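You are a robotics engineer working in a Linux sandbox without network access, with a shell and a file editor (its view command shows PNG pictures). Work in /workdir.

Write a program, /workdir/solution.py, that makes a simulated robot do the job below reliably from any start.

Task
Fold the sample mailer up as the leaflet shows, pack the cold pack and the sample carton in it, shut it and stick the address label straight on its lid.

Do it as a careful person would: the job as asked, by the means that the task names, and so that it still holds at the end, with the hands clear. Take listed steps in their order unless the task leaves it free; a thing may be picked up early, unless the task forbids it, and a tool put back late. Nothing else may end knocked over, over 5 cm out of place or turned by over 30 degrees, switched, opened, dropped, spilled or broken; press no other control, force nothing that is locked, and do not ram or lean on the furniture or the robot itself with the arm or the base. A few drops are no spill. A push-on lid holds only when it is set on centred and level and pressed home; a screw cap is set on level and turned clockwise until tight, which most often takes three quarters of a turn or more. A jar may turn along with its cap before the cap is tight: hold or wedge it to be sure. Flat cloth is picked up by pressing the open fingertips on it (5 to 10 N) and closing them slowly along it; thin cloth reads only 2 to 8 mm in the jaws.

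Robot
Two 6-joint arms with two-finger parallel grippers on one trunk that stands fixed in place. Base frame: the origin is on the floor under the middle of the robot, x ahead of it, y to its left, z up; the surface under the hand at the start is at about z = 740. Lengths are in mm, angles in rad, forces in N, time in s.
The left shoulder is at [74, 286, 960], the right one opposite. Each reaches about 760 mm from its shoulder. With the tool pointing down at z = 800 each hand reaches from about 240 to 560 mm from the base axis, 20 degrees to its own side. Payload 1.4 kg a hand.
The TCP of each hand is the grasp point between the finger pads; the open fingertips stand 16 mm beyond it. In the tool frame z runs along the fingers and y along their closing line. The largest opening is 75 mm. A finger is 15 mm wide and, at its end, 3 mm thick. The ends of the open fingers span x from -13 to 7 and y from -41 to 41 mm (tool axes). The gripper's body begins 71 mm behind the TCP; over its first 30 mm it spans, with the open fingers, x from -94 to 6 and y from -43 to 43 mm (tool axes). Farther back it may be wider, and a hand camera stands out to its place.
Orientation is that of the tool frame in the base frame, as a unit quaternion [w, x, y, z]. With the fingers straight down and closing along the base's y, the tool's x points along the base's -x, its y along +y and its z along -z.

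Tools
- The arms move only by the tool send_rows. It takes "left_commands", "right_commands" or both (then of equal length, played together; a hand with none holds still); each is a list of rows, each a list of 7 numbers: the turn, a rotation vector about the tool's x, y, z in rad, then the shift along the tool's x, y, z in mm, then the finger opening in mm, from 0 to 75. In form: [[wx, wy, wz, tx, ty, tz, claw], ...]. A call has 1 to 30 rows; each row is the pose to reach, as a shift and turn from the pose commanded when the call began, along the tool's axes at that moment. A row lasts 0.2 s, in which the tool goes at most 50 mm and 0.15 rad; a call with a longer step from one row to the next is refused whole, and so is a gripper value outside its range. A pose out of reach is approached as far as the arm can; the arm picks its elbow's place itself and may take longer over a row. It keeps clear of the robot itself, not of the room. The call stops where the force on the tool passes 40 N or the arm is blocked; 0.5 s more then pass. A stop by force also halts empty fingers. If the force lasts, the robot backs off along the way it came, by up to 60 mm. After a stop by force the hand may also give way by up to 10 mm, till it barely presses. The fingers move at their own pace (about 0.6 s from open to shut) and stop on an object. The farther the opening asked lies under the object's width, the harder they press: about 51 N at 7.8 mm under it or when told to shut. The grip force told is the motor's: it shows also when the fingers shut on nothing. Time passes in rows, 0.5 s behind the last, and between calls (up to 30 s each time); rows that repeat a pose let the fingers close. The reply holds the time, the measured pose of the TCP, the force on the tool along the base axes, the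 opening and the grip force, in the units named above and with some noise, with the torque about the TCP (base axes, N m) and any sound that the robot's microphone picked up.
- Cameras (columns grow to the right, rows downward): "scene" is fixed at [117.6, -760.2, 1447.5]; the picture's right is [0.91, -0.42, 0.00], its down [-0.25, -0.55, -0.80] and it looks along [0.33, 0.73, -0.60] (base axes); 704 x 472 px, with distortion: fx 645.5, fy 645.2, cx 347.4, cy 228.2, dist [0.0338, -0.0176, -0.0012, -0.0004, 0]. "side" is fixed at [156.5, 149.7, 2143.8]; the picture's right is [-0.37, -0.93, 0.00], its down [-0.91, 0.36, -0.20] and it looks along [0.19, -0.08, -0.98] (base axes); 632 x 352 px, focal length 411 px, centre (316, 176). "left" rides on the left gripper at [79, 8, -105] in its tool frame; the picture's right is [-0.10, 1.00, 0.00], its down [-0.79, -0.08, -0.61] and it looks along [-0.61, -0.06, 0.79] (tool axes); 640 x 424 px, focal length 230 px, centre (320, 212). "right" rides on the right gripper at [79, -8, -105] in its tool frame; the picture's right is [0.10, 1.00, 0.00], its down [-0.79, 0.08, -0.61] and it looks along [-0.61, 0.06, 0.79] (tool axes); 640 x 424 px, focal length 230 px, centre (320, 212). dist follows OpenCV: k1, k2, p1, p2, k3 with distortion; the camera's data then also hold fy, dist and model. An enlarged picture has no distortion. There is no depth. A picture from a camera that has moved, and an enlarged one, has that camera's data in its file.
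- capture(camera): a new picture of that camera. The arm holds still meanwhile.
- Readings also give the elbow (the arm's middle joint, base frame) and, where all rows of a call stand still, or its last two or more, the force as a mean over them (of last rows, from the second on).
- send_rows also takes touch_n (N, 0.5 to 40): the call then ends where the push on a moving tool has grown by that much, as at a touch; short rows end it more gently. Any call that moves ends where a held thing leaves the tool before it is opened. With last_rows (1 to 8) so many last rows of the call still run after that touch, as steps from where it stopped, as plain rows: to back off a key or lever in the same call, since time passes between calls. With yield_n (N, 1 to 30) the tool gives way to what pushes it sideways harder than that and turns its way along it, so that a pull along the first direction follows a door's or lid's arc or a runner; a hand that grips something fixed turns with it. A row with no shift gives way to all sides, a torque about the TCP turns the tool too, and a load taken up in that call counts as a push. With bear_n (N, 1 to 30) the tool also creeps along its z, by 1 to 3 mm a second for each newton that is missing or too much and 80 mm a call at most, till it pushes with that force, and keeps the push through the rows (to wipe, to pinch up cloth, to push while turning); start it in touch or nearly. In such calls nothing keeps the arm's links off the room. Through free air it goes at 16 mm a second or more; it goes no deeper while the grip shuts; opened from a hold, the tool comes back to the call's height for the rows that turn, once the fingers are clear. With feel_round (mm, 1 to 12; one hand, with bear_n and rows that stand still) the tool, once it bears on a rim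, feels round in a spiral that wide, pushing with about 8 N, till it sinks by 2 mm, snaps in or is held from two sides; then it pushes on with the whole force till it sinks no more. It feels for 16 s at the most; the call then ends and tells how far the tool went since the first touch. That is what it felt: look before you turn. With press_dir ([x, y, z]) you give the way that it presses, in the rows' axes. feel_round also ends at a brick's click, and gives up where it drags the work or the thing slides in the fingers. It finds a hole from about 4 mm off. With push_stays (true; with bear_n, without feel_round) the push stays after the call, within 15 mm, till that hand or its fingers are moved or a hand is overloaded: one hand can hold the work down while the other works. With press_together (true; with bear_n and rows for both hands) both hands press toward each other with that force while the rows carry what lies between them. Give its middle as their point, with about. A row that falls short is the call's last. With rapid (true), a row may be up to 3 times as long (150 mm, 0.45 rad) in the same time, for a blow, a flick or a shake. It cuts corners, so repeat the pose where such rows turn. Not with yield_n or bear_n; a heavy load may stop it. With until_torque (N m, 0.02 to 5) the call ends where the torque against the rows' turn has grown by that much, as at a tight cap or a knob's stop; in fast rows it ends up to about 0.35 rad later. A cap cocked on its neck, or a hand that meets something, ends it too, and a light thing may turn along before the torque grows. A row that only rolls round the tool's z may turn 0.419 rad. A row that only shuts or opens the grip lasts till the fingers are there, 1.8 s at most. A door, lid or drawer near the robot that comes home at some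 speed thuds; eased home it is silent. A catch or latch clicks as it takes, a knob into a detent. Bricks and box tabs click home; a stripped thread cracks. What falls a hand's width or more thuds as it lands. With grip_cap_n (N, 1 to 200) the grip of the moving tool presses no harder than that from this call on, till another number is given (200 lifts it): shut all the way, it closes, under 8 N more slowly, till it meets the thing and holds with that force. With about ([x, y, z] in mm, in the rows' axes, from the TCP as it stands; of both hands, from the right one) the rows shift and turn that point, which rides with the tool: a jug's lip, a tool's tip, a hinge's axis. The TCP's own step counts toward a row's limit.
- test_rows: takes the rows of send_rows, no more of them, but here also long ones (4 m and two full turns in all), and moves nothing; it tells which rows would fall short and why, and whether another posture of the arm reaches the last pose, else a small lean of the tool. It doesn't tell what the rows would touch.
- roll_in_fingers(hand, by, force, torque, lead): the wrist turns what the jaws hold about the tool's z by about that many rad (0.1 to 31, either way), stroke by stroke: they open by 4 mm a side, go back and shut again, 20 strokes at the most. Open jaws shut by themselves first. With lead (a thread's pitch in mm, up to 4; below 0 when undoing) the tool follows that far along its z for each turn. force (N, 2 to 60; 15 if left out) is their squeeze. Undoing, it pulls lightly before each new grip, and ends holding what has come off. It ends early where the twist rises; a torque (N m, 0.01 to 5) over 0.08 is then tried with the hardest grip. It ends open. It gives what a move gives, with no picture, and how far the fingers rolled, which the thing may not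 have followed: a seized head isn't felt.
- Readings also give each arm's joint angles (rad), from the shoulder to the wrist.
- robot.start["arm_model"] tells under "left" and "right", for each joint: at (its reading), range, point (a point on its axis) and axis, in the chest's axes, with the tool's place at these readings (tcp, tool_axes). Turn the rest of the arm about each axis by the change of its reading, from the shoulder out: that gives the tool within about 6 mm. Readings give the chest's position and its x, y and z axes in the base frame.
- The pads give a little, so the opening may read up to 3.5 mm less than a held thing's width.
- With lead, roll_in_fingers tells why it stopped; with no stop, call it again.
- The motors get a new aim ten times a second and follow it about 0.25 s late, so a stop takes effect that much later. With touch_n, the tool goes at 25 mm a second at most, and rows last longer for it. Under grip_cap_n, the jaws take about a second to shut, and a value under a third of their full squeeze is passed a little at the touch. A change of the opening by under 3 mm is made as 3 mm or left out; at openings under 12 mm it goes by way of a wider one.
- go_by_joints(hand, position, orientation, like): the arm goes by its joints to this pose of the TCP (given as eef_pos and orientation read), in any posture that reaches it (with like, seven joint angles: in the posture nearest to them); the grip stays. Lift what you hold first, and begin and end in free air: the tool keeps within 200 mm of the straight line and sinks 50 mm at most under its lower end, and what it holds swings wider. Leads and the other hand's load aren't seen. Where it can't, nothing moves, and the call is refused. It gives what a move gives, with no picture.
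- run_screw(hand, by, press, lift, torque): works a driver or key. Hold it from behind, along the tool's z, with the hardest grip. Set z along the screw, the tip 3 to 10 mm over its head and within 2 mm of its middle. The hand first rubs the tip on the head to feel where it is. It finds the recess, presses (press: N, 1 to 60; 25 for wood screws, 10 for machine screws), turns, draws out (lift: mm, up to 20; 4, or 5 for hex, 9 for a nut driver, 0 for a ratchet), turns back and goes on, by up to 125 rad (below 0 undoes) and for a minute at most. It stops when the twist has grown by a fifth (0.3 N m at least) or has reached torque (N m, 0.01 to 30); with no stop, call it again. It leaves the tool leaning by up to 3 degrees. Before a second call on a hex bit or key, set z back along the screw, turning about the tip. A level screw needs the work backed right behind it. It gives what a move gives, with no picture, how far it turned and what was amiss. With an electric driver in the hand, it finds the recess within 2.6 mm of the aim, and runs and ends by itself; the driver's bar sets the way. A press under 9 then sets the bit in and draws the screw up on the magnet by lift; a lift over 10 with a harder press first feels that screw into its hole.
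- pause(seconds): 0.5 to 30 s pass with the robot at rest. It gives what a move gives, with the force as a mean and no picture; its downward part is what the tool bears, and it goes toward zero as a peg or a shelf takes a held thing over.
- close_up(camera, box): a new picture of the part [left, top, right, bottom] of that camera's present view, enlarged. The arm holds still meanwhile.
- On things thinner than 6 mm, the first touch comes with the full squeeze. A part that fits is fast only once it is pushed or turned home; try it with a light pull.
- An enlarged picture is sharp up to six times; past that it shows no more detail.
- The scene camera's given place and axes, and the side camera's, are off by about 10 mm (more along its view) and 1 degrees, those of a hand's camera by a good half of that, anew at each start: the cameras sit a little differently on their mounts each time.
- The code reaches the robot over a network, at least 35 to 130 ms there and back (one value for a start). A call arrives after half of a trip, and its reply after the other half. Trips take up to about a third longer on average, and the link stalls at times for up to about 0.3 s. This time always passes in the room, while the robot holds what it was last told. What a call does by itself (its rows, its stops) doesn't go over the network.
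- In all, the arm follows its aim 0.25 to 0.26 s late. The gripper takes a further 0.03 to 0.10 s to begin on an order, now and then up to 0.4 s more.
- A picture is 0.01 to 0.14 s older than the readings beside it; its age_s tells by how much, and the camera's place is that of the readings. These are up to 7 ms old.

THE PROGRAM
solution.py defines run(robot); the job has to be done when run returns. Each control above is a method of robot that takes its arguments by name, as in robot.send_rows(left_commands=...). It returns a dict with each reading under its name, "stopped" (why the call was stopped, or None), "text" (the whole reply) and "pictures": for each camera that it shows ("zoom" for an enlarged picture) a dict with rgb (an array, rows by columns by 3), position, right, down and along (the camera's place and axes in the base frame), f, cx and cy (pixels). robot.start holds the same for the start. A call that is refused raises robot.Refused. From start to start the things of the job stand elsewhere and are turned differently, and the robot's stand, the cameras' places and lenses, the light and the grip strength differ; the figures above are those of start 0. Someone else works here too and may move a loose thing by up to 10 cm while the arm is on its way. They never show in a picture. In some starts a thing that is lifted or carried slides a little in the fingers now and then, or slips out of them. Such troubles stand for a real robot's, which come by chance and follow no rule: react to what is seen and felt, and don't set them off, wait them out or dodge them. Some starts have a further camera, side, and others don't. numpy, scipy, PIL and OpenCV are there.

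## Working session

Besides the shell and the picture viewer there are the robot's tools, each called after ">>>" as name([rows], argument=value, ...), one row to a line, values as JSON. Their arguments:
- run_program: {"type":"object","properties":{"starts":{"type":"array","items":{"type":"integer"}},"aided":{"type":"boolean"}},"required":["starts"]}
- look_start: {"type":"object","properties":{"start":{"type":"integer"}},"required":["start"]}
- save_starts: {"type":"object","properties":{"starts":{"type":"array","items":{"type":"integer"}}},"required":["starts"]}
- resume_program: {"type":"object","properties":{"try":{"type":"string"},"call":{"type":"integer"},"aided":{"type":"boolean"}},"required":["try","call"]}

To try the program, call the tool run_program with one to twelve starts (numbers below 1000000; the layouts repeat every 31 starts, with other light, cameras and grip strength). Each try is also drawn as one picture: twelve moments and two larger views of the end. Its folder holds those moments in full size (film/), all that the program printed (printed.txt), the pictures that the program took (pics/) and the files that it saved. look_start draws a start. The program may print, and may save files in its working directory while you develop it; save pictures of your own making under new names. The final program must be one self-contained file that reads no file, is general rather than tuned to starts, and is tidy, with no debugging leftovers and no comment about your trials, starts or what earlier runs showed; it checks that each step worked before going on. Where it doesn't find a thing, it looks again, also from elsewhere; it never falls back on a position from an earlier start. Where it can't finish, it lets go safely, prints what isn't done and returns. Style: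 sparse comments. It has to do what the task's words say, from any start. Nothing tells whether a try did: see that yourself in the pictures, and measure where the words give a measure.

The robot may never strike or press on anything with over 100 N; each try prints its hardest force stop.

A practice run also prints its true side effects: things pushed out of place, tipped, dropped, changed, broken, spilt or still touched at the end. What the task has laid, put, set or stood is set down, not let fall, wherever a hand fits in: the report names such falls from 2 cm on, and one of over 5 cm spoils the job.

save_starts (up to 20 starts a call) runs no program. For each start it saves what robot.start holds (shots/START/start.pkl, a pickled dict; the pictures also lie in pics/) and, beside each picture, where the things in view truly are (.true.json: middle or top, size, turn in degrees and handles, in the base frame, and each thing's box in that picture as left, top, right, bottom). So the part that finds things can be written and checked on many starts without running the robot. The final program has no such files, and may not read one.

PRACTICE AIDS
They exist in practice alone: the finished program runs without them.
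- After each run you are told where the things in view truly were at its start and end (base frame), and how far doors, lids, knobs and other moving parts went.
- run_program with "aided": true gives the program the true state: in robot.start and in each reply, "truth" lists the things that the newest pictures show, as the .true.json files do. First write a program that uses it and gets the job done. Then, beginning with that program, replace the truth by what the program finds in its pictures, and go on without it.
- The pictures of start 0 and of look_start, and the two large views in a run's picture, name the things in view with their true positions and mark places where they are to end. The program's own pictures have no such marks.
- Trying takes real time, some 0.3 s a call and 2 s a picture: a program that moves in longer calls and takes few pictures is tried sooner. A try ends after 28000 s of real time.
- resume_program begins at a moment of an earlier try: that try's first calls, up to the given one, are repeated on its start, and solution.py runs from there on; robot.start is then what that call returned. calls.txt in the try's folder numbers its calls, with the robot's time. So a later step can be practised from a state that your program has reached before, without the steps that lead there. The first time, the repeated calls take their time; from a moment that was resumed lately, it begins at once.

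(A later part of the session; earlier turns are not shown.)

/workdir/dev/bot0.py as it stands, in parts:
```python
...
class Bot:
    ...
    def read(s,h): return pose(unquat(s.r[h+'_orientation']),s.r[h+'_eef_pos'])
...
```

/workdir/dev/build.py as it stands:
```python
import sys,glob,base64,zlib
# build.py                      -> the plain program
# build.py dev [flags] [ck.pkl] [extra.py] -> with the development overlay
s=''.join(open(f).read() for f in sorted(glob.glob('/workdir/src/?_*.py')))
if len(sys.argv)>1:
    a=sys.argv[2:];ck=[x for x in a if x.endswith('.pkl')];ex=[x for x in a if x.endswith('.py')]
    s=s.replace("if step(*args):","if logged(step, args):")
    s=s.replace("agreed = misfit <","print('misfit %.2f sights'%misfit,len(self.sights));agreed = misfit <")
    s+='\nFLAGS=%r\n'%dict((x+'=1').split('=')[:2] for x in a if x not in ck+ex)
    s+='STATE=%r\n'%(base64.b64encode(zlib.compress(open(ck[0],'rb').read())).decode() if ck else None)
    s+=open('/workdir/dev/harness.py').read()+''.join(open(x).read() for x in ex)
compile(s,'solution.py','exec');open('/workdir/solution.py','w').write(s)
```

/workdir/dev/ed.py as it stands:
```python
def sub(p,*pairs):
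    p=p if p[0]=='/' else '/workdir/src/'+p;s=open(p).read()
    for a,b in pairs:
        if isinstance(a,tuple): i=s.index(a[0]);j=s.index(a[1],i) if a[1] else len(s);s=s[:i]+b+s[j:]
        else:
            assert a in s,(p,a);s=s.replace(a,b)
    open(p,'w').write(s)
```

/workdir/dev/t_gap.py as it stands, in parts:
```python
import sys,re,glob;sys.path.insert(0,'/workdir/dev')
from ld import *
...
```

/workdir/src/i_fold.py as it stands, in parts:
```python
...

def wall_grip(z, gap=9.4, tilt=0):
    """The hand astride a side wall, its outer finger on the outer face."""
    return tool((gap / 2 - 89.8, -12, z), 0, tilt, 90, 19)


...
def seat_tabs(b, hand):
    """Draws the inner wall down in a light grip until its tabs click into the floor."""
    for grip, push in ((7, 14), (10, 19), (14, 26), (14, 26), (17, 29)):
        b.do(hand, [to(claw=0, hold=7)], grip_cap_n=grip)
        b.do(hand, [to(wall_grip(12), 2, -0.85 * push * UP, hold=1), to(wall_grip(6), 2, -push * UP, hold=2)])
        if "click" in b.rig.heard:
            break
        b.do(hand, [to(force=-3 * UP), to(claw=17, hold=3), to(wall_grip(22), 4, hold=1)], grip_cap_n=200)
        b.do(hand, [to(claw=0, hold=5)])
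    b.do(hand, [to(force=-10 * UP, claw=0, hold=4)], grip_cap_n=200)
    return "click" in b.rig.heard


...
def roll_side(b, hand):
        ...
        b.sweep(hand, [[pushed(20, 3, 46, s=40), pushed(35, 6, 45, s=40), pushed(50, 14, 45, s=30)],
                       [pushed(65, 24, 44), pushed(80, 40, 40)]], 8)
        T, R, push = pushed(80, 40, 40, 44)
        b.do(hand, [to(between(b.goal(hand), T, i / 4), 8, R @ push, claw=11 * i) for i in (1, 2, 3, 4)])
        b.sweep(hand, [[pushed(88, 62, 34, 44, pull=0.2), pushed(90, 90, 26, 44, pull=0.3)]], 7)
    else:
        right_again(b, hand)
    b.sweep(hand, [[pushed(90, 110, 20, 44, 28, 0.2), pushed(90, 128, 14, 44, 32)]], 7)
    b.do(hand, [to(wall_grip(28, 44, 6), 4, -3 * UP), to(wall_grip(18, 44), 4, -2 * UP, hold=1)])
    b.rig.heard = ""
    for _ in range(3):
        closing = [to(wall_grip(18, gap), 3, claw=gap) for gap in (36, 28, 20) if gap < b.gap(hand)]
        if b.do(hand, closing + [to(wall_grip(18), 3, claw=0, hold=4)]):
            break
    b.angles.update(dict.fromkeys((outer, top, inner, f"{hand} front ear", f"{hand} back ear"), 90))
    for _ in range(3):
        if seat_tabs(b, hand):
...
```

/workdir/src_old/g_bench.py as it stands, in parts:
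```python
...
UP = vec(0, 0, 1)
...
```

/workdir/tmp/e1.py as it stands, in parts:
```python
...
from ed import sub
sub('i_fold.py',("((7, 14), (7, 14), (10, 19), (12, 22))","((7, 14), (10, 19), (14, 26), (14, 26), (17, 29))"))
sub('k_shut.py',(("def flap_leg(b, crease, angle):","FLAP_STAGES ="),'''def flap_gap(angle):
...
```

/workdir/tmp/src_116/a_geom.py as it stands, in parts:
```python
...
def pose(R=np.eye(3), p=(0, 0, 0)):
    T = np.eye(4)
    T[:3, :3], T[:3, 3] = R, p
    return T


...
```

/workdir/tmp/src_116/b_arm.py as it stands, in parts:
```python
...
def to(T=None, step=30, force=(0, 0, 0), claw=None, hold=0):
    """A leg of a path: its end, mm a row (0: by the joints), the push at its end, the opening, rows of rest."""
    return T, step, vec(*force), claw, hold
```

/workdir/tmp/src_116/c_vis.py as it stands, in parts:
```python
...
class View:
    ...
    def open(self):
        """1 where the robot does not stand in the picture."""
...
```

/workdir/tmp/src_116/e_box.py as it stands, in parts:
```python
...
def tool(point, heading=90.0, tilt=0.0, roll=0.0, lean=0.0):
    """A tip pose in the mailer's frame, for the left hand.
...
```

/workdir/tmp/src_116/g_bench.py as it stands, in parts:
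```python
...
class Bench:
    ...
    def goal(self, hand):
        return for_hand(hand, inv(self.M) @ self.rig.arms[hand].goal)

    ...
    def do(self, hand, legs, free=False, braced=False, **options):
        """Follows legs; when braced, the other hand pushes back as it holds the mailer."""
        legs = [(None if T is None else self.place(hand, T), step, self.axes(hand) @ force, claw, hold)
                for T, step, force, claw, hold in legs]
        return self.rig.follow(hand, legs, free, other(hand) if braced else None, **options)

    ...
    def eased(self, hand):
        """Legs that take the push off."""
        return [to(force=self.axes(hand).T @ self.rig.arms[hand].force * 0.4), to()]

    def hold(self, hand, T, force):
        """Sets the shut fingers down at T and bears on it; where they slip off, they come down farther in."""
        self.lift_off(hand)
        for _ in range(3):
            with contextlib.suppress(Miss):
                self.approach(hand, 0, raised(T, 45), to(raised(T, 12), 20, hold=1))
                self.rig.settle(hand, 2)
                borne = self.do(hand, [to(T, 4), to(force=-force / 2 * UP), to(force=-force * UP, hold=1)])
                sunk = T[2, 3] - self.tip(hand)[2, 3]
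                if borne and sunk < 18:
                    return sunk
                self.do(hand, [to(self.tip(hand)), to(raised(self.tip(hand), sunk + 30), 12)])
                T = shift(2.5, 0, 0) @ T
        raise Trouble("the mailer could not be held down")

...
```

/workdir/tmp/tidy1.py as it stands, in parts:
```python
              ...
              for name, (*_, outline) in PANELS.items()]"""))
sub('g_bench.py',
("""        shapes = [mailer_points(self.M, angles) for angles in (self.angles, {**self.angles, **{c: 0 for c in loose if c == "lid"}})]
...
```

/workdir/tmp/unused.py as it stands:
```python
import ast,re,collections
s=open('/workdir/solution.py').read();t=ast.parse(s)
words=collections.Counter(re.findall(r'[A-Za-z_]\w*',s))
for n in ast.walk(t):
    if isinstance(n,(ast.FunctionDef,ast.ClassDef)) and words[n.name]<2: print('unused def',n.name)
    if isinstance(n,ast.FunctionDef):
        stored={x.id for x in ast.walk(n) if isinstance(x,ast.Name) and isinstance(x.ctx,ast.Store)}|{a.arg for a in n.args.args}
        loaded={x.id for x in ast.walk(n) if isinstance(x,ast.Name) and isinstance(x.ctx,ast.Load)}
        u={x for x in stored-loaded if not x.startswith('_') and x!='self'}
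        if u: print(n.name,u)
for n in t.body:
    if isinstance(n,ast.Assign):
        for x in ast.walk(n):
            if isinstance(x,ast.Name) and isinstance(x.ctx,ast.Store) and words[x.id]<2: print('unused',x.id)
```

```bash
cd /workdir && cat > tmp/e.py <<'E'
import sys;sys.path.insert(0,'/workdir/dev')
from ed import sub
sub('i_fold.py',
('''def wall_grip(z, gap=9.4, tilt=0):
    """The hand astride a side wall, its outer finger on the outer face."""
    return tool((gap / 2 - 89.8, -12, z), 0, tilt, 90, 19)''',
'''def wall_grip(z, gap=9.4):
    """The hand astride a side wall, its outer finger on the outer face. When open, it tilts away from the other arm."""
    return tool((gap / 2 - 89.8, -12, z), 0, (gap - 9.4) / 7, 90, 19)'''),
('to(wall_grip(28, 44, 6), 4, -3 * UP)','to(wall_grip(28, 44), 4, -3 * UP)'),
('b.do(hand, [to(force=-3 * UP), to(claw=17, hold=3), to(wall_grip(22), 4, hold=1)], grip_cap_n=200)',
 'b.do(hand, b.freed(hand) + [to(claw=17, hold=3), to(wall_grip(22), 4, hold=1)], grip_cap_n=200)'))
sub('g_bench.py',
('''    def hold(self, hand, T, force):''','''    def freed(self, hand):
        """Legs that take the push off and the fingertips off the floor, where they would catch as they open."""
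        tip = self.tip(hand)[:3, 3]
        return self.eased(hand) + [to(pose(self.goal(hand)[:3, :3], tip + 5 * UP), 5, hold=2)] * int(tip[2] < 6)

    def hold(self, hand, T, force):'''),
('b.do(hand, self.eased(hand) + [to(claw=claw, hold=3), to(backed'.replace('b.do','self.do'),'self.do(hand, self.freed(hand) + [to(claw=claw, hold=3), to(backed'))
E
python tmp/e.py; grep -n 'wall_grip\|freed' src/*.py; grep -n 'let_go' src/*.py | wc -l; sed -n '/^def withdraw/,$p' src/m_run.py
```

```text
src/g_bench.py:135:    def freed(self, hand):
src/g_bench.py:160:        self.do(hand, self.freed(hand) + [to(claw=claw, hold=3), to(backed(self.goal(hand), distance), 12)], grip_cap_n=200)
src/i_fold.py:271:def wall_grip(z, gap=9.4):
src/i_fold.py:278:    b.approach(hand, 30, backed(wall_grip(18), 80), to(wall_grip(18), 8))
src/i_fold.py:290:        b.do(hand, [to(wall_grip(12), 2, -0.85 * push * UP, hold=1), to(wall_grip(6), 2, -push * UP, hold=2)])
src/i_fold.py:293:        b.do(hand, b.freed(hand) + [to(claw=17, hold=3), to(wall_grip(22), 4, hold=1)], grip_cap_n=200)
src/i_fold.py:356:    b.do(hand, [to(wall_grip(28, 44), 4, -3 * UP), to(wall_grip(18, 44), 4, -2 * UP, hold=1)])
src/i_fold.py:359:        closing = [to(wall_grip(18, gap), 3, claw=gap) for gap in (36, 28, 20) if gap < b.gap(hand)]
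src/i_fold.py:360:        if b.do(hand, closing + [to(wall_grip(18), 3, claw=0, hold=4)]):
src/i_fold.py:373:            press_top(b, hand, wall_grip(67, 13.6))
16
def withdraw(b):
    """Lets go of what the hands hold and takes them clear."""
    if b.rig.arms["left"].claw == 0 and b.gap("left") > 40:
        put_down(b)
    for hand in HANDS:
        if b.rig.arms[hand].force.any() or b.pinches(hand):
            b.let_go(hand, 40, 60)
    with contextlib.suppress(Trouble):
        b.travel("right", park("right"), 75)
    for hand in HANDS:
        b.travel(hand, park(hand), 75)


def run(robot):
    b, todo = Bench(robot), list(STEPS)
    try:
        while todo:
            todo[0][1](b)
            todo.pop(0)
    except (Trouble, robot.Refused) as trouble:
        print(f"Stopped: {trouble}. Not done: {'; '.join(name for name, _ in todo)}.")
    try:
        withdraw(b)
    except (Trouble, robot.Refused) as trouble:
        print(f"The hands are not parked: {trouble}.")
```

```bash
cd /workdir && python dev/build.py && python tmp/unused.py; awk 'length>130' solution.py | wc -l; cp -r src tmp/src_121; python dev/build.py dev keep quiet lab && python -c "import ast;ast.parse(open('solution.py').read())" && cat dev/dry.py | head -30
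```

```text
0
"""Plays the steps against a kinematic stand-in: joint margins, table, beam, other hand; footprints in the mailer's frame."""
import sys,os,pickle,glob,numpy as np
G={'__name__':'sol'};exec(compile(''.join(open(f).read() for f in sorted(glob.glob('/workdir/src/?_*.py'))).replace("if not any(step(*args) for _ in range(tries)):","if step(*args) is ...:"),'src','exec'),G)
globals().update({k:v for k,v in G.items() if not k.startswith('__')})
np.set_printoptions(precision=1,suppress=True,linewidth=200)
st=pickle.load(open('/workdir/shots/16/start.pkl','rb'))
class Fake:
    Refused=RuntimeError;start=st
AIM={};LOG=[];B=[None];TRAVEL=[0]
lead0=Arm.lead
def lead(s,T,f):
    c=lead0(s,T,f);AIM[c.tobytes()]=s.aim.copy();return c
def where():
    f=sys._getframe();L=[]
    while f:
        if f.f_code.co_filename=='src' and f.f_code.co_name not in('follow','do','sweep','repeated','<genexpr>'): L.append(f.f_code.co_name)
        f=f.f_back
    return L
def send(s,commands,**o):
    n=max(len(c) for c in commands.values());w=where()
    for i in range(n):
        for h in commands:
            arm=s.arms[h];arm.command,arm.claw=commands[h][min(i,len(commands[h])-1)];arm.gap=max(arm.claw,2.5);arm.q=AIM.get(arm.command.tobytes(),arm.command)
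            if 'carry' not in w or i==n-1: LOG.append((w,h,arm.q.copy(),arm.command.copy(),arm.claw,B[0].M.copy(),s.arms[other(h)].solids()))
    s.heard='click';return True
Arm.lead=lead;Arm.band=lambda s,q:np.zeros(6);Rig.send=send;Rig.settle=lambda *a,**k:None;Arm.learn=lambda *a:None
def look(b,hands,*loose):
    for h in hands: b.lookout(h)
Bench.look=look
def bench(M0,M1,fast=True):
```

>>> run_program(starts=[148,158,157,155,149,117,152,150,24,146,132,21], aided=true)

```text
start 148: the program ran to its end; ended at 1438 s after 747 calls; force stops 0; side effects: none; picture: runs/121_start148/film.png
truly, at the start (base frame, mm): sample mailer middle [437.0, 61.0, 741.0], turned -51.0 degrees; cold pack middle [443.0, 501.0, 749.0], turned 93.0 degrees; sample mailer inside top [440.0, 63.0, 743.0], turned -51.0 degrees; sample carton middle [307.0, 430.0, 749.0], turned -7.0 degrees; address label middle [475.0, -290.0, 816.0], turned -114.0 degrees; sample mailer left inner wall middle [319.0, 209.0, 741.0], turned to 0.0 degrees (shut 90.0, open 0.0); sample mailer left wall top middle [341.0, 182.0, 741.0], turned to 0.0 degrees (shut 90.0, open 0.0); sample mailer left outer wall middle [362.0, 155.0, 741.0], turned to -0.0 degrees (shut 90.0, open 0.0); sample mailer left back ear middle [438.0, 203.0, 741.0], turned to 0.0 degrees (shut 90.0, open 0.0); sample mailer left front ear middle [298.0, 92.0, 741.0], turned to -0.0 degrees (shut 90.0, open 0.0); sample mailer left lid wing middle [515.0, 252.0, 741.0], turned to 0.0 degrees (shut 90.0, open 0.0); label feeder middle [530.0, -315.0, 777.0], turned -114.0 degrees; sample mailer back wall middle [508.0, 117.0, 741.0], turned to -0.0 degrees (shut 90.0, open 0.0); sample mailer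 front wall middle [367.0, 5.0, 741.0], turned to 0.0 degrees (shut 90.0, open 0.0); sample mailer lid middle [577.0, 173.0, 741.0], turned to -0.0 degrees (shut 90.0, open 0.0); sample mailer tuck flap middle [644.0, 226.0, 741.0], turned to -0.0 degrees (shut 90.0, open 0.0)
truly, at the end (base frame, mm): sample mailer middle [393.0, 93.0, 741.0], turned -79.0 degrees; cold pack middle [406.0, 60.0, 752.0], turned 10.0 degrees; sample mailer inside top [397.0, 94.0, 743.0], turned -79.0 degrees; sample carton middle [395.0, 124.0, 752.0], turned 11.0 degrees; address label middle [400.0, 76.0, 804.0], turned -79.0 degrees; sample mailer left wall top middle [376.0, 177.0, 805.0], turned to 89.8 degrees (shut 90.0, open 0.0); sample mailer left front ear middle [344.0, 171.0, 772.0], turned to 89.5 degrees (shut 90.0, open 0.0); sample mailer left outer wall middle [376.0, 180.0, 773.0], turned to 89.6 degrees (shut 90.0, open 0.0); sample mailer left inner wall middle [377.0, 173.0, 774.0], turned to 89.5 degrees (shut 90.0, open 0.0); sample mailer left lid wing middle [380.0, 164.0, 779.0], turned to 103.2 degrees (shut 90.0, open 0.0); sample mailer left back ear middle [408.0, 183.0, 771.0], turned to 89.5 degrees (shut 90.0, open 0.0); label feeder middle [530.0, -315.0, 777.0], turned -114.0 degrees; sample mailer lid middle [393.0, 94.0, 802.0], turned to 91.2 degrees (shut 90.0, open 0.0); sample mailer front wall middle [334.0, 82.0, 773.0], turned to 89.3 degrees (shut 90.0, open 0.0); sample mailer tuck flap middle [337.0, 83.0, 772.0], turned to 88.4 degrees (shut 90.0, open 0.0)
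truly, parts that move: sample mailer left inner wall turns from 90 (shut) to 0 (open) degrees: 0 at the start, 0 to 111.1 on the way, 89.5 at the end; sample mailer left wall top turns from 90 (shut) to 0 (open) degrees: 0 at the start, 0 to 93.8 on the way, 89.8 at the end; sample mailer left outer wall turns from 90 (shut) to 0 (open) degrees: -0 at the start, -6.9 to 90.6 on the way, 89.6 at the end; sample mailer left back ear turns from 90 (shut) to 0 (open) degrees: 0 at the start, -38.9 to 172 on the way, 89.5 at the end; sample mailer left front ear turns from 90 (shut) to 0 (open) degrees: -0 at the start, -0 to 172 on the way, 89.5 at the end; sample mailer left lid wing turns from 90 (shut) to 0 (open) degrees: 0 at the start, 0 to 172 on the way, 103.2 at the end; sample mailer back wall turns from 90 (shut) to 0 (open) degrees: -0 at the start, -5.6 to 151.2 on the way, 91.1 at the end; sample mailer front wall turns from 90 (shut) to 0 (open) degrees: 0 at the start, 0 to 90.7 on the way, 89.3 at the end
[226] stop in take_front<pull_to_site stopped in row 5 (left hand): the held thing left the tool; the commanded pose is now the measured one
done calls 747 pics 255 2751s

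start 158: the program ran to its end; ended at 1611 s after 820 calls; force stops 0; side effects: none; picture: runs/121_start158/film.png
truly, at the start (base frame, mm): sample mailer middle [540.0, -55.0, 741.0], turned 63.0 degrees; cold pack middle [505.0, 376.0, 749.0], turned 177.0 degrees; sample mailer inside top [537.0, -53.0, 743.0], turned 63.0 degrees; sample carton middle [487.0, 210.0, 749.0], turned 154.0 degrees; address label middle [432.0, -361.0, 816.0], turned -118.0 degrees; sample mailer left lid wing middle [334.0, -64.0, 741.0], turned to 0.0 degrees (shut 90.0, open 0.0); sample mailer left back ear middle [411.0, -115.0, 741.0], turned to 0.0 degrees (shut 90.0, open 0.0); sample mailer lid middle [380.0, 25.0, 741.0], turned to -0.0 degrees (shut 90.0, open 0.0); sample mailer tuck flap middle [304.0, 63.0, 741.0], turned to -0.0 degrees (shut 90.0, open 0.0); sample mailer back wall middle [459.0, -15.0, 741.0], turned to -0.0 degrees (shut 90.0, open 0.0); sample mailer left wall top middle [471.0, -194.0, 741.0], turned to 0.0 degrees (shut 90.0, open 0.0); sample mailer left outer wall middle [487.0, -162.0, 741.0], turned to -0.0 degrees (shut 90.0, open 0.0); sample mailer right lid wing middle [424.0, 115.0, 741.0], turned to 0.0 degrees (shut 90.0, open 0.0); sample mailer left inner wall middle [456.0, -224.0, 741.0], turned to 0.0 degrees (shut 90.0, open 0.0); sample mailer right back ear middle [510.0, 84.0, 741.0], turned to 0.0 degrees (shut 90.0, open 0.0); sample mailer left front ear middle [570.0, -194.0, 741.0], turned to -0.0 degrees (shut 90.0, open 0.0)
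truly, at the end (base frame, mm): sample mailer middle [388.0, 99.0, 741.0], turned -77.0 degrees; cold pack middle [399.0, 68.0, 752.0], turned -168.0 degrees; sample mailer inside top [392.0, 100.0, 743.0], turned -77.0 degrees; sample carton middle [388.0, 130.0, 752.0], turned -167.0 degrees; address label middle [392.0, 83.0, 804.0], turned -78.0 degrees; label feeder middle [485.0, -390.0, 777.0], turned -118.0 degrees; sample mailer left wall top middle [369.0, 182.0, 804.0], turned to 91.4 degrees (shut 90.0, open 0.0); sample mailer left front ear middle [336.0, 174.0, 772.0], turned to 89.5 degrees (shut 90.0, open 0.0); sample mailer left outer wall middle [368.0, 185.0, 773.0], turned to 89.6 degrees (shut 90.0, open 0.0); sample mailer left inner wall middle [369.0, 178.0, 773.0], turned to 88.0 degrees (shut 90.0, open 0.0); sample mailer left lid wing middle [372.0, 169.0, 779.0], turned to 103.2 degrees (shut 90.0, open 0.0); sample mailer left back ear middle [400.0, 189.0, 771.0], turned to 89.5 degrees (shut 90.0, open 0.0); sample mailer lid middle [388.0, 99.0, 802.0], turned to 91.2 degrees (shut 90.0, open 0.0); sample mailer front wall middle [330.0, 86.0, 773.0], turned to 89.3 degrees (shut 90.0, open 0.0); sample mailer tuck flap middle [333.0, 86.0, 772.0], turned to 88.3 degrees (shut 90.0, open 0.0)
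truly, parts that move: sample mailer left lid wing turns from 90 (shut) to 0 (open) degrees: 0 at the start, 0 to 172 on the way, 103.2 at the end; sample mailer left back ear turns from 90 (shut) to 0 (open) degrees: 0 at the start, -38.6 to 172 on the way, 89.5 at the end; sample mailer lid turns from 90 (shut) to 0 (open) degrees: -0 at the start, -1.7 to 91.3 on the way, 91.2 at the end; sample mailer tuck flap turns from 90 (shut) to 0 (open) degrees: -0 at the start, -0 to 136.8 on the way, 88.3 at the end; sample mailer back wall turns from 90 (shut) to 0 (open) degrees: -0 at the start, -1.3 to 151.2 on the way, 91.1 at the end; sample mailer left wall top turns from 90 (shut) to 0 (open) degrees: 0 at the start, 0 to 94.9 on the way, 91.4 at the end; sample mailer left outer wall turns from 90 (shut) to 0 (open) degrees: -0 at the start, -8.1 to 90.6 on the way, 89.6 at the end; sample mailer right lid wing turns from 90 (shut) to 0 (open) degrees: 0 at the start, -3.5 to 151.1 on the way, 89.2 at the end
[465] failed roll_side_left gaps 60.5 2.2 FW89 BW83 LFE90 LBE90 LO51 LT52 LI62 RFE94 RBE90
done calls 820 pics 260 3217s

start 157: the program ran to its end; ended at 1336 s after 694 calls; force stops 0; side effects: none; picture: runs/121_start157/film.png
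truly, at the start (base frame, mm): sample mailer middle [453.0, 106.0, 741.0], turned -95.0 degrees; cold pack middle [661.0, 385.0, 749.0], turned 107.0 degrees; sample mailer inside top [457.0, 106.0, 743.0], turned -95.0 degrees; sample carton middle [370.0, 441.0, 749.0], turned -147.0 degrees; address label middle [457.0, -328.0, 816.0], turned -52.0 degrees; sample mailer left front ear middle [373.0, 224.0, 741.0], turned to -0.0 degrees (shut 90.0, open 0.0); sample mailer right front ear middle [355.0, 3.0, 741.0], turned to -0.0 degrees (shut 90.0, open 0.0); sample mailer front wall middle [363.0, 113.0, 741.0], turned to 0.0 degrees (shut 90.0, open 0.0); sample mailer left outer wall middle [463.0, 226.0, 741.0], turned to -0.0 degrees (shut 90.0, open 0.0); sample mailer left wall top middle [466.0, 260.0, 741.0], turned to 0.0 degrees (shut 90.0, open 0.0); sample mailer left inner wall middle [469.0, 295.0, 741.0], turned to 0.0 degrees (shut 90.0, open 0.0); sample mailer right wall top middle [440.0, -48.0, 741.0], turned to 0.0 degrees (shut 90.0, open 0.0); sample mailer right inner wall middle [438.0, -82.0, 741.0], turned to 0.0 degrees (shut 90.0, open 0.0); sample mailer right outer wall middle [443.0, -14.0, 741.0], turned to -0.0 degrees (shut 90.0, open 0.0); sample mailer left back ear middle [551.0, 210.0, 741.0], turned to 0.0 degrees (shut 90.0, open 0.0); sample mailer right back ear middle [533.0, -12.0, 741.0], turned to 0.0 degrees (shut 90.0, open 0.0)
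truly, at the end (base frame, mm): sample mailer middle [406.0, 115.0, 741.0], turned -77.0 degrees; cold pack middle [420.0, 78.0, 752.0], turned 13.0 degrees; sample mailer inside top [410.0, 116.0, 743.0], turned -77.0 degrees; sample carton middle [407.0, 146.0, 752.0], turned -167.0 degrees; address label middle [408.0, 108.0, 804.0], turned -77.0 degrees; sample mailer left wall top middle [387.0, 199.0, 805.0], turned to 89.1 degrees (shut 90.0, open 0.0); sample mailer left front ear middle [355.0, 191.0, 772.0], turned to 89.5 degrees (shut 90.0, open 0.0); sample mailer left outer wall middle [387.0, 202.0, 773.0], turned to 89.6 degrees (shut 90.0, open 0.0); sample mailer left inner wall middle [388.0, 195.0, 774.0], turned to 90.2 degrees (shut 90.0, open 0.0); sample mailer left lid wing middle [391.0, 186.0, 779.0], turned to 103.1 degrees (shut 90.0, open 0.0); sample mailer left back ear middle [419.0, 206.0, 771.0], turned to 89.5 degrees (shut 90.0, open 0.0); label feeder middle [505.0, -291.0, 777.0], turned -52.0 degrees; sample mailer lid middle [407.0, 116.0, 802.0], turned to 91.5 degrees (shut 90.0, open 0.0); sample mailer front wall middle [348.0, 102.0, 773.0], turned to 89.4 degrees (shut 90.0, open 0.0); sample mailer tuck flap middle [351.0, 103.0, 772.0], turned to 88.1 degrees (shut 90.0, open 0.0)
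truly, parts that move: sample mailer left front ear turns from 90 (shut) to 0 (open) degrees: -0 at the start, -0 to 172 on the way, 89.5 at the end; sample mailer right front ear turns from 90 (shut) to 0 (open) degrees: -0 at the start, -0 to 172 on the way, 89.6 at the end; sample mailer front wall turns from 90 (shut) to 0 (open) degrees: 0 at the start, 0 to 91.6 on the way, 89.4 at the end; sample mailer left outer wall turns from 90 (shut) to 0 (open) degrees: -0 at the start, -6.3 to 90.6 on the way, 89.6 at the end; sample mailer left wall top turns from 90 (shut) to 0 (open) degrees: 0 at the start, 0 to 97.5 on the way, 89.1 at the end; sample mailer left inner wall turns from 90 (shut) to 0 (open) degrees: 0 at the start, 0 to 111.2 on the way, 90.2 at the end; sample mailer right wall top turns from 90 (shut) to 0 (open) degrees: 0 at the start, -0.3 to 99.4 on the way, 89.6 at the end; sample mailer right inner wall turns from 90 (shut) to 0 (open) degrees: 0 at the start, 0 to 110 on the way, 89.7 at the end

done calls 694 pics 242 2533s

start 155: the program ran to its end; ended at 1474 s after 715 calls; force stops 0; side effects: none; picture: runs/121_start155/film.png
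truly, at the start (base frame, mm): sample mailer middle [392.0, -102.0, 741.0], turned -89.0 degrees; cold pack middle [280.0, 188.0, 749.0], turned -86.0 degrees; sample mailer inside top [396.0, -102.0, 743.0], turned -89.0 degrees; sample carton middle [521.0, 118.0, 749.0], turned -172.0 degrees; address label middle [537.0, -322.0, 816.0], turned -70.0 degrees; sample mailer left front ear middle [300.0, 7.0, 741.0], turned to -0.0 degrees (shut 90.0, open 0.0); sample mailer left wall top middle [389.0, 53.0, 741.0], turned to 0.0 degrees (shut 90.0, open 0.0); sample mailer left inner wall middle [388.0, 87.0, 741.0], turned to 0.0 degrees (shut 90.0, open 0.0); sample mailer left outer wall middle [389.0, 18.0, 741.0], turned to -0.0 degrees (shut 90.0, open 0.0); sample mailer front wall middle [302.0, -104.0, 741.0], turned to 0.0 degrees (shut 90.0, open 0.0); sample mailer right front ear middle [306.0, -215.0, 741.0], turned to -0.0 degrees (shut 90.0, open 0.0); sample mailer right outer wall middle [395.0, -222.0, 741.0], turned to -0.0 degrees (shut 90.0, open 0.0); sample mailer right wall top middle [396.0, -257.0, 741.0], turned to 0.0 degrees (shut 90.0, open 0.0); sample mailer left back ear middle [479.0, 11.0, 741.0], turned to 0.0 degrees (shut 90.0, open 0.0); sample mailer right inner wall middle [397.0, -291.0, 741.0], turned to 0.0 degrees (shut 90.0, open 0.0); sample mailer back wall middle [483.0, -100.0, 741.0], turned to -0.0 degrees (shut 90.0, open 0.0)
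truly, at the end (base frame, mm): sample mailer middle [393.0, 80.0, 741.0], turned -78.0 degrees; cold pack middle [405.0, 45.0, 752.0], turned 12.0 degrees; sample mailer inside top [397.0, 81.0, 743.0], turned -78.0 degrees; sample carton middle [394.0, 108.0, 752.0], turned -168.0 degrees; address label middle [393.0, 69.0, 804.0], turned -79.0 degrees; sample mailer left wall top middle [375.0, 163.0, 805.0], turned to 89.8 degrees (shut 90.0, open 0.0); sample mailer left front ear middle [343.0, 156.0, 772.0], turned to 89.5 degrees (shut 90.0, open 0.0); sample mailer left outer wall middle [374.0, 166.0, 773.0], turned to 89.6 degrees (shut 90.0, open 0.0); sample mailer left inner wall middle [376.0, 159.0, 774.0], turned to 89.5 degrees (shut 90.0, open 0.0); sample mailer left back ear middle [407.0, 170.0, 771.0], turned to 89.5 degrees (shut 90.0, open 0.0); sample mailer left lid wing middle [379.0, 150.0, 779.0], turned to 103.2 degrees (shut 90.0, open 0.0); label feeder middle [594.0, -301.0, 777.0], turned -69.0 degrees
truly, parts that move: sample mailer left front ear turns from 90 (shut) to 0 (open) degrees: -0 at the start, -0 to 172 on the way, 89.5 at the end; sample mailer left wall top turns from 90 (shut) to 0 (open) degrees: 0 at the start, 0 to 92.4 on the way, 89.8 at the end; sample mailer left inner wall turns from 90 (shut) to 0 (open) degrees: 0 at the start, 0 to 110.8 on the way, 89.5 at the end; sample mailer left outer wall turns from 90 (shut) to 0 (open) degrees: -0 at the start, -6.8 to 90.6 on the way, 89.6 at the end; sample mailer front wall turns from 90 (shut) to 0 (open) degrees: 0 at the start, 0 to 92.2 on the way, 89.4 at the end; sample mailer right front ear turns from 90 (shut) to 0 (open) degrees: -0 at the start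, -0 to 172 on the way, 89.5 at the end; sample mailer right outer wall turns from 90 (shut) to 0 (open) degrees: -0 at the start, -0 to 90.5 on the way, 89.6 at the end; sample mailer right wall top turns from 90 (shut) to 0 (open) degrees: 0 at the start, -0.3 to 99.5 on the way, 92.5 at the end
[174] miss take_ear something is in the left hand's way
done calls 715 pics 246 2691s

start 149: the program ran to its end; ended at 1524 s after 805 calls; force stops 0; side effects: none; picture: runs/121_start149/film.png
truly, at the start (base frame, mm): sample mailer middle [394.0, 57.0, 741.0], turned -34.0 degrees; cold pack middle [526.0, 418.0, 749.0], turned -110.0 degrees; sample mailer inside top [396.0, 61.0, 743.0], turned -34.0 degrees; sample carton middle [361.0, 414.0, 749.0], turned -48.0 degrees; address label middle [428.0, -335.0, 816.0], turned -73.0 degrees; sample mailer front wall middle [344.0, -18.0, 741.0], turned to 0.0 degrees (shut 90.0, open 0.0); sample mailer left front ear middle [252.0, 45.0, 741.0], turned to -0.0 degrees (shut 90.0, open 0.0); sample mailer left back ear middle [351.0, 193.0, 741.0], turned to 0.0 degrees (shut 90.0, open 0.0); sample mailer left outer wall middle [294.0, 124.0, 741.0], turned to -0.0 degrees (shut 90.0, open 0.0); sample mailer right front ear middle [437.0, -79.0, 741.0], turned to -0.0 degrees (shut 90.0, open 0.0); sample mailer left lid wing middle [411.0, 263.0, 741.0], turned to 0.0 degrees (shut 90.0, open 0.0); sample mailer left wall top middle [265.0, 144.0, 741.0], turned to -0.0 degrees (shut 90.0, open 0.0); sample mailer left inner wall middle [237.0, 163.0, 741.0], turned to -0.0 degrees (shut 90.0, open 0.0); sample mailer back wall middle [444.0, 133.0, 741.0], turned to -0.0 degrees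 (shut 90.0, open 0.0); sample mailer right outer wall middle [494.0, -9.0, 741.0], turned to -0.0 degrees (shut 90.0, open 0.0); sample mailer lid middle [494.0, 206.0, 741.0], turned to -0.0 degrees (shut 90.0, open 0.0)
truly, at the end (base frame, mm): sample mailer middle [392.0, 114.0, 741.0], turned -81.0 degrees; cold pack middle [402.0, 75.0, 752.0], turned -172.0 degrees; sample mailer inside top [396.0, 115.0, 743.0], turned -81.0 degrees; sample carton middle [390.0, 141.0, 752.0], turned 9.0 degrees; address label middle [398.0, 104.0, 804.0], turned -82.0 degrees; sample mailer left wall top middle [378.0, 198.0, 804.0], turned to 92.1 degrees (shut 90.0, open 0.0); label feeder middle [486.0, -317.0, 777.0], turned -73.0 degrees; sample mailer left front ear middle [346.0, 193.0, 772.0], turned to 89.5 degrees (shut 90.0, open 0.0); sample mailer left outer wall middle [378.0, 201.0, 773.0], turned to 89.6 degrees (shut 90.0, open 0.0); sample mailer left inner wall middle [379.0, 194.0, 773.0], turned to 87.2 degrees (shut 90.0, open 0.0); sample mailer left lid wing middle [381.0, 185.0, 779.0], turned to 103.1 degrees (shut 90.0, open 0.0); sample mailer left back ear middle [410.0, 203.0, 771.0], turned to 89.5 degrees (shut 90.0, open 0.0); sample mailer lid middle [392.0, 114.0, 802.0], turned to 91.5 degrees (shut 90.0, open 0.0); sample mailer front wall middle [333.0, 105.0, 773.0], turned to 89.4 degrees (shut 90.0, open 0.0); sample mailer tuck flap middle [336.0, 105.0, 772.0], turned to 88.1 degrees (shut 90.0, open 0.0); sample mailer back wall middle [450.0, 123.0, 773.0], turned to 90.8 degrees (shut 90.0, open 0.0)
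truly, parts that move: sample mailer front wall turns from 90 (shut) to 0 (open) degrees: 0 at the start, 0 to 90.3 on the way, 89.4 at the end; sample mailer left front ear turns from 90 (shut) to 0 (open) degrees: -0 at the start, -0 to 172 on the way, 89.5 at the end; sample mailer left back ear turns from 90 (shut) to 0 (open) degrees: 0 at the start, -26.3 to 172 on the way, 89.5 at the end; sample mailer left outer wall turns from 90 (shut) to 0 (open) degrees: -0 at the start, -5.9 to 90.6 on the way, 89.6 at the end; sample mailer right front ear turns from 90 (shut) to 0 (open) degrees: -0 at the start, -0 to 172 on the way, 89.7 at the end; sample mailer left lid wing turns from 90 (shut) to 0 (open) degrees: 0 at the start, -0.5 to 172 on the way, 103.1 at the end; sample mailer left wall top turns from 90 (shut) to 0 (open) degrees: -0 at the start, -0 to 98.2 on the way, 92.1 at the end; sample mailer left inner wall turns from 90 (shut) to 0 (open) degrees: -0 at the start, -0 to 111.1 on the way, 87.2 at the end
[253] stop in take_front<pull_to_site stopped in row 13 (left hand): the held thing left the tool; the commanded pose is now the measured one
[470] stop in roll_side<roll_sides stopped in row 6 (left hand): the held thing left the tool; the commanded pose is now the measured one
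done calls 805 pics 269 2971s

start 117: the program ran to its end; ended at 1400 s after 725 calls; force stops 0; side effects: none; picture: runs/121_start117/film.png
truly, at the start (base frame, mm): sample mailer middle [437.0, 61.0, 741.0], turned -51.0 degrees; cold pack middle [443.0, 501.0, 749.0], turned 93.0 degrees; sample mailer inside top [440.0, 63.0, 743.0], turned -51.0 degrees; sample carton middle [307.0, 430.0, 749.0], turned -7.0 degrees; address label middle [475.0, -290.0, 816.0], turned -114.0 degrees; sample mailer left inner wall middle [319.0, 209.0, 741.0], turned to 0.0 degrees (shut 90.0, open 0.0); sample mailer left wall top middle [341.0, 182.0, 741.0], turned to 0.0 degrees (shut 90.0, open 0.0); sample mailer left outer wall middle [362.0, 155.0, 741.0], turned to -0.0 degrees (shut 90.0, open 0.0); sample mailer left back ear middle [438.0, 203.0, 741.0], turned to 0.0 degrees (shut 90.0, open 0.0); label feeder middle [530.0, -315.0, 777.0], turned -114.0 degrees; sample mailer left front ear middle [298.0, 92.0, 741.0], turned to -0.0 degrees (shut 90.0, open 0.0); sample mailer left lid wing middle [515.0, 252.0, 741.0], turned to 0.0 degrees (shut 90.0, open 0.0); sample mailer back wall middle [508.0, 117.0, 741.0], turned to -0.0 degrees (shut 90.0, open 0.0); sample mailer front wall middle [367.0, 5.0, 741.0], turned to 0.0 degrees (shut 90.0, open 0.0); sample mailer lid middle [577.0, 173.0, 741.0], turned to -0.0 degrees (shut 90.0, open 0.0); sample mailer right front ear middle [437.0, -82.0, 741.0], turned to -0.0 degrees (shut 90.0, open 0.0)
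truly, at the end (base frame, mm): sample mailer middle [399.0, 100.0, 741.0], turned -78.0 degrees; cold pack middle [413.0, 61.0, 752.0], turned 11.0 degrees; sample mailer inside top [403.0, 100.0, 743.0], turned -78.0 degrees; sample carton middle [400.0, 130.0, 752.0], turned 11.0 degrees; address label middle [406.0, 82.0, 804.0], turned -78.0 degrees; sample mailer left wall top middle [382.0, 183.0, 804.0], turned to 91.4 degrees (shut 90.0, open 0.0); sample mailer left front ear middle [349.0, 176.0, 772.0], turned to 89.5 degrees (shut 90.0, open 0.0); sample mailer left outer wall middle [381.0, 186.0, 773.0], turned to 89.6 degrees (shut 90.0, open 0.0); sample mailer left inner wall middle [382.0, 179.0, 773.0], turned to 88.0 degrees (shut 90.0, open 0.0); sample mailer left lid wing middle [385.0, 170.0, 779.0], turned to 103.2 degrees (shut 90.0, open 0.0); sample mailer left back ear middle [413.0, 190.0, 771.0], turned to 89.5 degrees (shut 90.0, open 0.0); label feeder middle [530.0, -315.0, 777.0], turned -114.0 degrees; sample mailer lid middle [399.0, 100.0, 802.0], turned to 91.2 degrees (shut 90.0, open 0.0); sample mailer front wall middle [341.0, 88.0, 773.0], turned to 89.3 degrees (shut 90.0, open 0.0); sample mailer tuck flap middle [344.0, 88.0, 772.0], turned to 88.4 degrees (shut 90.0, open 0.0)
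truly, parts that move: sample mailer left inner wall turns from 90 (shut) to 0 (open) degrees: 0 at the start, 0 to 110.7 on the way, 88 at the end; sample mailer left wall top turns from 90 (shut) to 0 (open) degrees: 0 at the start, 0 to 98.7 on the way, 91.4 at the end; sample mailer left outer wall turns from 90 (shut) to 0 (open) degrees: -0 at the start, -5.5 to 90.6 on the way, 89.6 at the end; sample mailer left back ear turns from 90 (shut) to 0 (open) degrees: 0 at the start, -31.1 to 172 on the way, 89.5 at the end; sample mailer left front ear turns from 90 (shut) to 0 (open) degrees: -0 at the start, -0 to 172 on the way, 89.5 at the end; sample mailer left lid wing turns from 90 (shut) to 0 (open) degrees: 0 at the start, 0 to 172 on the way, 103.2 at the end; sample mailer back wall turns from 90 (shut) to 0 (open) degrees: -0 at the start, -1.5 to 148.8 on the way, 91.1 at the end; sample mailer front wall turns from 90 (shut) to 0 (open) degrees: 0 at the start, 0 to 91.2 on the way, 89.3 at the end

done calls 725 pics 247 2638s

start 152: the program ran to its end; ended at 1461 s after 757 calls; force stops 0; side effects: none; picture: runs/121_start152/film.png
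truly, at the start (base frame, mm): sample mailer middle [410.0, 20.0, 741.0], turned -109.0 degrees; cold pack middle [546.0, 306.0, 749.0], turned 117.0 degrees; sample mailer inside top [414.0, 19.0, 743.0], turned -109.0 degrees; sample carton middle [400.0, 492.0, 749.0], turned 135.0 degrees; address label middle [406.0, -326.0, 816.0], turned -91.0 degrees; sample mailer left front ear middle [362.0, 155.0, 741.0], turned to -0.0 degrees (shut 90.0, open 0.0); sample mailer right front ear middle [290.0, -56.0, 741.0], turned to -0.0 degrees (shut 90.0, open 0.0); sample mailer left wall top middle [460.0, 167.0, 741.0], turned to 0.0 degrees (shut 90.0, open 0.0); sample mailer left inner wall middle [472.0, 199.0, 741.0], turned to 0.0 degrees (shut 90.0, open 0.0); sample mailer right wall top middle [360.0, -126.0, 741.0], turned to 0.0 degrees (shut 90.0, open 0.0); sample mailer left outer wall middle [449.0, 134.0, 741.0], turned to -0.0 degrees (shut 90.0, open 0.0); sample mailer right outer wall middle [371.0, -93.0, 741.0], turned to -0.0 degrees (shut 90.0, open 0.0); sample mailer right inner wall middle [349.0, -158.0, 741.0], turned to 0.0 degrees (shut 90.0, open 0.0); sample mailer front wall middle [325.0, 50.0, 741.0], turned to 0.0 degrees (shut 90.0, open 0.0); sample mailer right back ear middle [458.0, -114.0, 741.0], turned to 0.0 degrees (shut 90.0, open 0.0); sample mailer left back ear middle [531.0, 97.0, 741.0], turned to 0.0 degrees (shut 90.0, open 0.0)
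truly, at the end (base frame, mm): sample mailer middle [396.0, 106.0, 741.0], turned -78.0 degrees; cold pack middle [410.0, 70.0, 752.0], turned -169.0 degrees; sample mailer inside top [400.0, 107.0, 743.0], turned -78.0 degrees; sample carton middle [398.0, 137.0, 752.0], turned -168.0 degrees; address label middle [396.0, 96.0, 804.0], turned -79.0 degrees; label feeder middle [467.0, -327.0, 777.0], turned -90.0 degrees; sample mailer left wall top middle [378.0, 189.0, 805.0], turned to 89.4 degrees (shut 90.0, open 0.0); sample mailer left front ear middle [346.0, 182.0, 772.0], turned to 89.5 degrees (shut 90.0, open 0.0); sample mailer left outer wall middle [377.0, 193.0, 773.0], turned to 89.6 degrees (shut 90.0, open 0.0); sample mailer left inner wall middle [379.0, 186.0, 774.0], turned to 89.9 degrees (shut 90.0, open 0.0); sample mailer left lid wing middle [382.0, 176.0, 779.0], turned to 103.1 degrees (shut 90.0, open 0.0); sample mailer left back ear middle [409.0, 196.0, 771.0], turned to 89.5 degrees (shut 90.0, open 0.0); sample mailer lid middle [397.0, 106.0, 802.0], turned to 91.4 degrees (shut 90.0, open 0.0); sample mailer front wall middle [338.0, 93.0, 773.0], turned to 89.4 degrees (shut 90.0, open 0.0); sample mailer tuck flap middle [341.0, 94.0, 772.0], turned to 88.2 degrees (shut 90.0, open 0.0); sample mailer back wall middle [453.0, 119.0, 773.0], turned to 90.9 degrees (shut 90.0, open 0.0)
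truly, parts that move: sample mailer left front ear turns from 90 (shut) to 0 (open) degrees: -0 at the start, -0 to 172 on the way, 89.5 at the end; sample mailer right front ear turns from 90 (shut) to 0 (open) degrees: -0 at the start, -0 to 172 on the way, 89.5 at the end; sample mailer left wall top turns from 90 (shut) to 0 (open) degrees: 0 at the start, 0 to 99 on the way, 89.4 at the end; sample mailer left inner wall turns from 90 (shut) to 0 (open) degrees: 0 at the start, 0 to 110.1 on the way, 89.9 at the end; sample mailer right wall top turns from 90 (shut) to 0 (open) degrees: 0 at the start, -0.2 to 99.8 on the way, 90.2 at the end; sample mailer left outer wall turns from 90 (shut) to 0 (open) degrees: -0 at the start, -7.7 to 90.6 on the way, 89.6 at the end; sample mailer right outer wall turns from 90 (shut) to 0 (open) degrees: -0 at the start, -0 to 90.4 on the way, 89.6 at the end; sample mailer right inner wall turns from 90 (shut) to 0 (open) degrees: 0 at the start, 0 to 109.8 on the way, 89.2 at the end
[401] stop in roll_side<roll_sides stopped in row 6 (left hand): the held thing left the tool; the commanded pose is now the measured one
[537] stop in bring_over<pack stopped in row 5 (left hand): the held thing left the tool; the commanded pose is now the measured one
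done calls 757 pics 264 2713s

start 150: the program ran to its end; ended at 1435 s after 754 calls; force stops 0; side effects: none; picture: runs/121_start150/film.png
truly, at the start (base frame, mm): sample mailer middle [532.0, -32.0, 741.0], turned 120.0 degrees; cold pack middle [549.0, 439.0, 749.0], turned -114.0 degrees; sample mailer inside top [528.0, -34.0, 743.0], turned 120.0 degrees; sample carton middle [568.0, 227.0, 749.0], turned -65.0 degrees; address label middle [448.0, -380.0, 816.0], turned -95.0 degrees; sample mailer right inner wall middle [437.0, 131.0, 741.0], turned to 0.0 degrees (shut 90.0, open 0.0); sample mailer tuck flap middle [303.0, -165.0, 741.0], turned to -0.0 degrees (shut 90.0, open 0.0); sample mailer lid middle [377.0, -122.0, 741.0], turned to -0.0 degrees (shut 90.0, open 0.0); sample mailer right lid wing middle [326.0, -36.0, 741.0], turned to 0.0 degrees (shut 90.0, open 0.0); sample mailer right wall top middle [454.0, 102.0, 741.0], turned to 0.0 degrees (shut 90.0, open 0.0); sample mailer right outer wall middle [471.0, 72.0, 741.0], turned to -0.0 degrees (shut 90.0, open 0.0); sample mailer left lid wing middle [427.0, -209.0, 741.0], turned to 0.0 degrees (shut 90.0, open 0.0); sample mailer back wall middle [453.0, -78.0, 741.0], turned to -0.0 degrees (shut 90.0, open 0.0); sample mailer right back ear middle [399.0, 19.0, 741.0], turned to 0.0 degrees (shut 90.0, open 0.0); sample mailer right front ear middle [553.0, 109.0, 741.0], turned to -0.0 degrees (shut 90.0, open 0.0); sample mailer left back ear middle [511.0, -173.0, 741.0], turned to 0.0 degrees (shut 90.0, open 0.0)
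truly, at the end (base frame, mm): sample mailer middle [427.0, 99.0, 741.0], turned -75.0 degrees; cold pack middle [440.0, 67.0, 752.0], turned -166.0 degrees; sample mailer inside top [431.0, 100.0, 743.0], turned -75.0 degrees; sample carton middle [421.0, 129.0, 752.0], turned 15.0 degrees; address label middle [427.0, 88.0, 804.0], turned -78.0 degrees; label feeder middle [509.0, -385.0, 777.0], turned -95.0 degrees; sample mailer left wall top middle [405.0, 182.0, 805.0], turned to 89.8 degrees (shut 90.0, open 0.0); sample mailer left front ear middle [373.0, 173.0, 772.0], turned to 89.5 degrees (shut 90.0, open 0.0); sample mailer left outer wall middle [404.0, 185.0, 773.0], turned to 89.6 degrees (shut 90.0, open 0.0); sample mailer left inner wall middle [406.0, 178.0, 774.0], turned to 89.5 degrees (shut 90.0, open 0.0); sample mailer left lid wing middle [409.0, 169.0, 779.0], turned to 103.1 degrees (shut 90.0, open 0.0); sample mailer left back ear middle [436.0, 190.0, 771.0], turned to 89.5 degrees (shut 90.0, open 0.0); sample mailer lid middle [428.0, 100.0, 802.0], turned to 91.4 degrees (shut 90.0, open 0.0)
truly, parts that move: sample mailer right inner wall turns from 90 (shut) to 0 (open) degrees: 0 at the start, 0 to 110.9 on the way, 90.5 at the end; sample mailer tuck flap turns from 90 (shut) to 0 (open) degrees: -0 at the start, -0 to 135.3 on the way, 88.2 at the end; sample mailer lid turns from 90 (shut) to 0 (open) degrees: -0 at the start, -1.5 to 91.4 on the way, 91.4 at the end; sample mailer right lid wing turns from 90 (shut) to 0 (open) degrees: 0 at the start, 0 to 148.5 on the way, 89.1 at the end; sample mailer right wall top turns from 90 (shut) to 0 (open) degrees: 0 at the start, -0.3 to 99.8 on the way, 88.8 at the end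; sample mailer right outer wall turns from 90 (shut) to 0 (open) degrees: -0 at the start, -0.2 to 90.4 on the way, 89.6 at the end; sample mailer left lid wing turns from 90 (shut) to 0 (open) degrees: 0 at the start, 0 to 172 on the way, 103.1 at the end; sample mailer back wall turns from 90 (shut) to 0 (open) degrees: -0 at the start, -0.3 to 148.8 on the way, 90.9 at the end

done calls 754 pics 247 2711s

start 24: the program ran to its end; ended at 1457 s after 749 calls; force stops 0; side effects: none; picture: runs/121_start24/film.png
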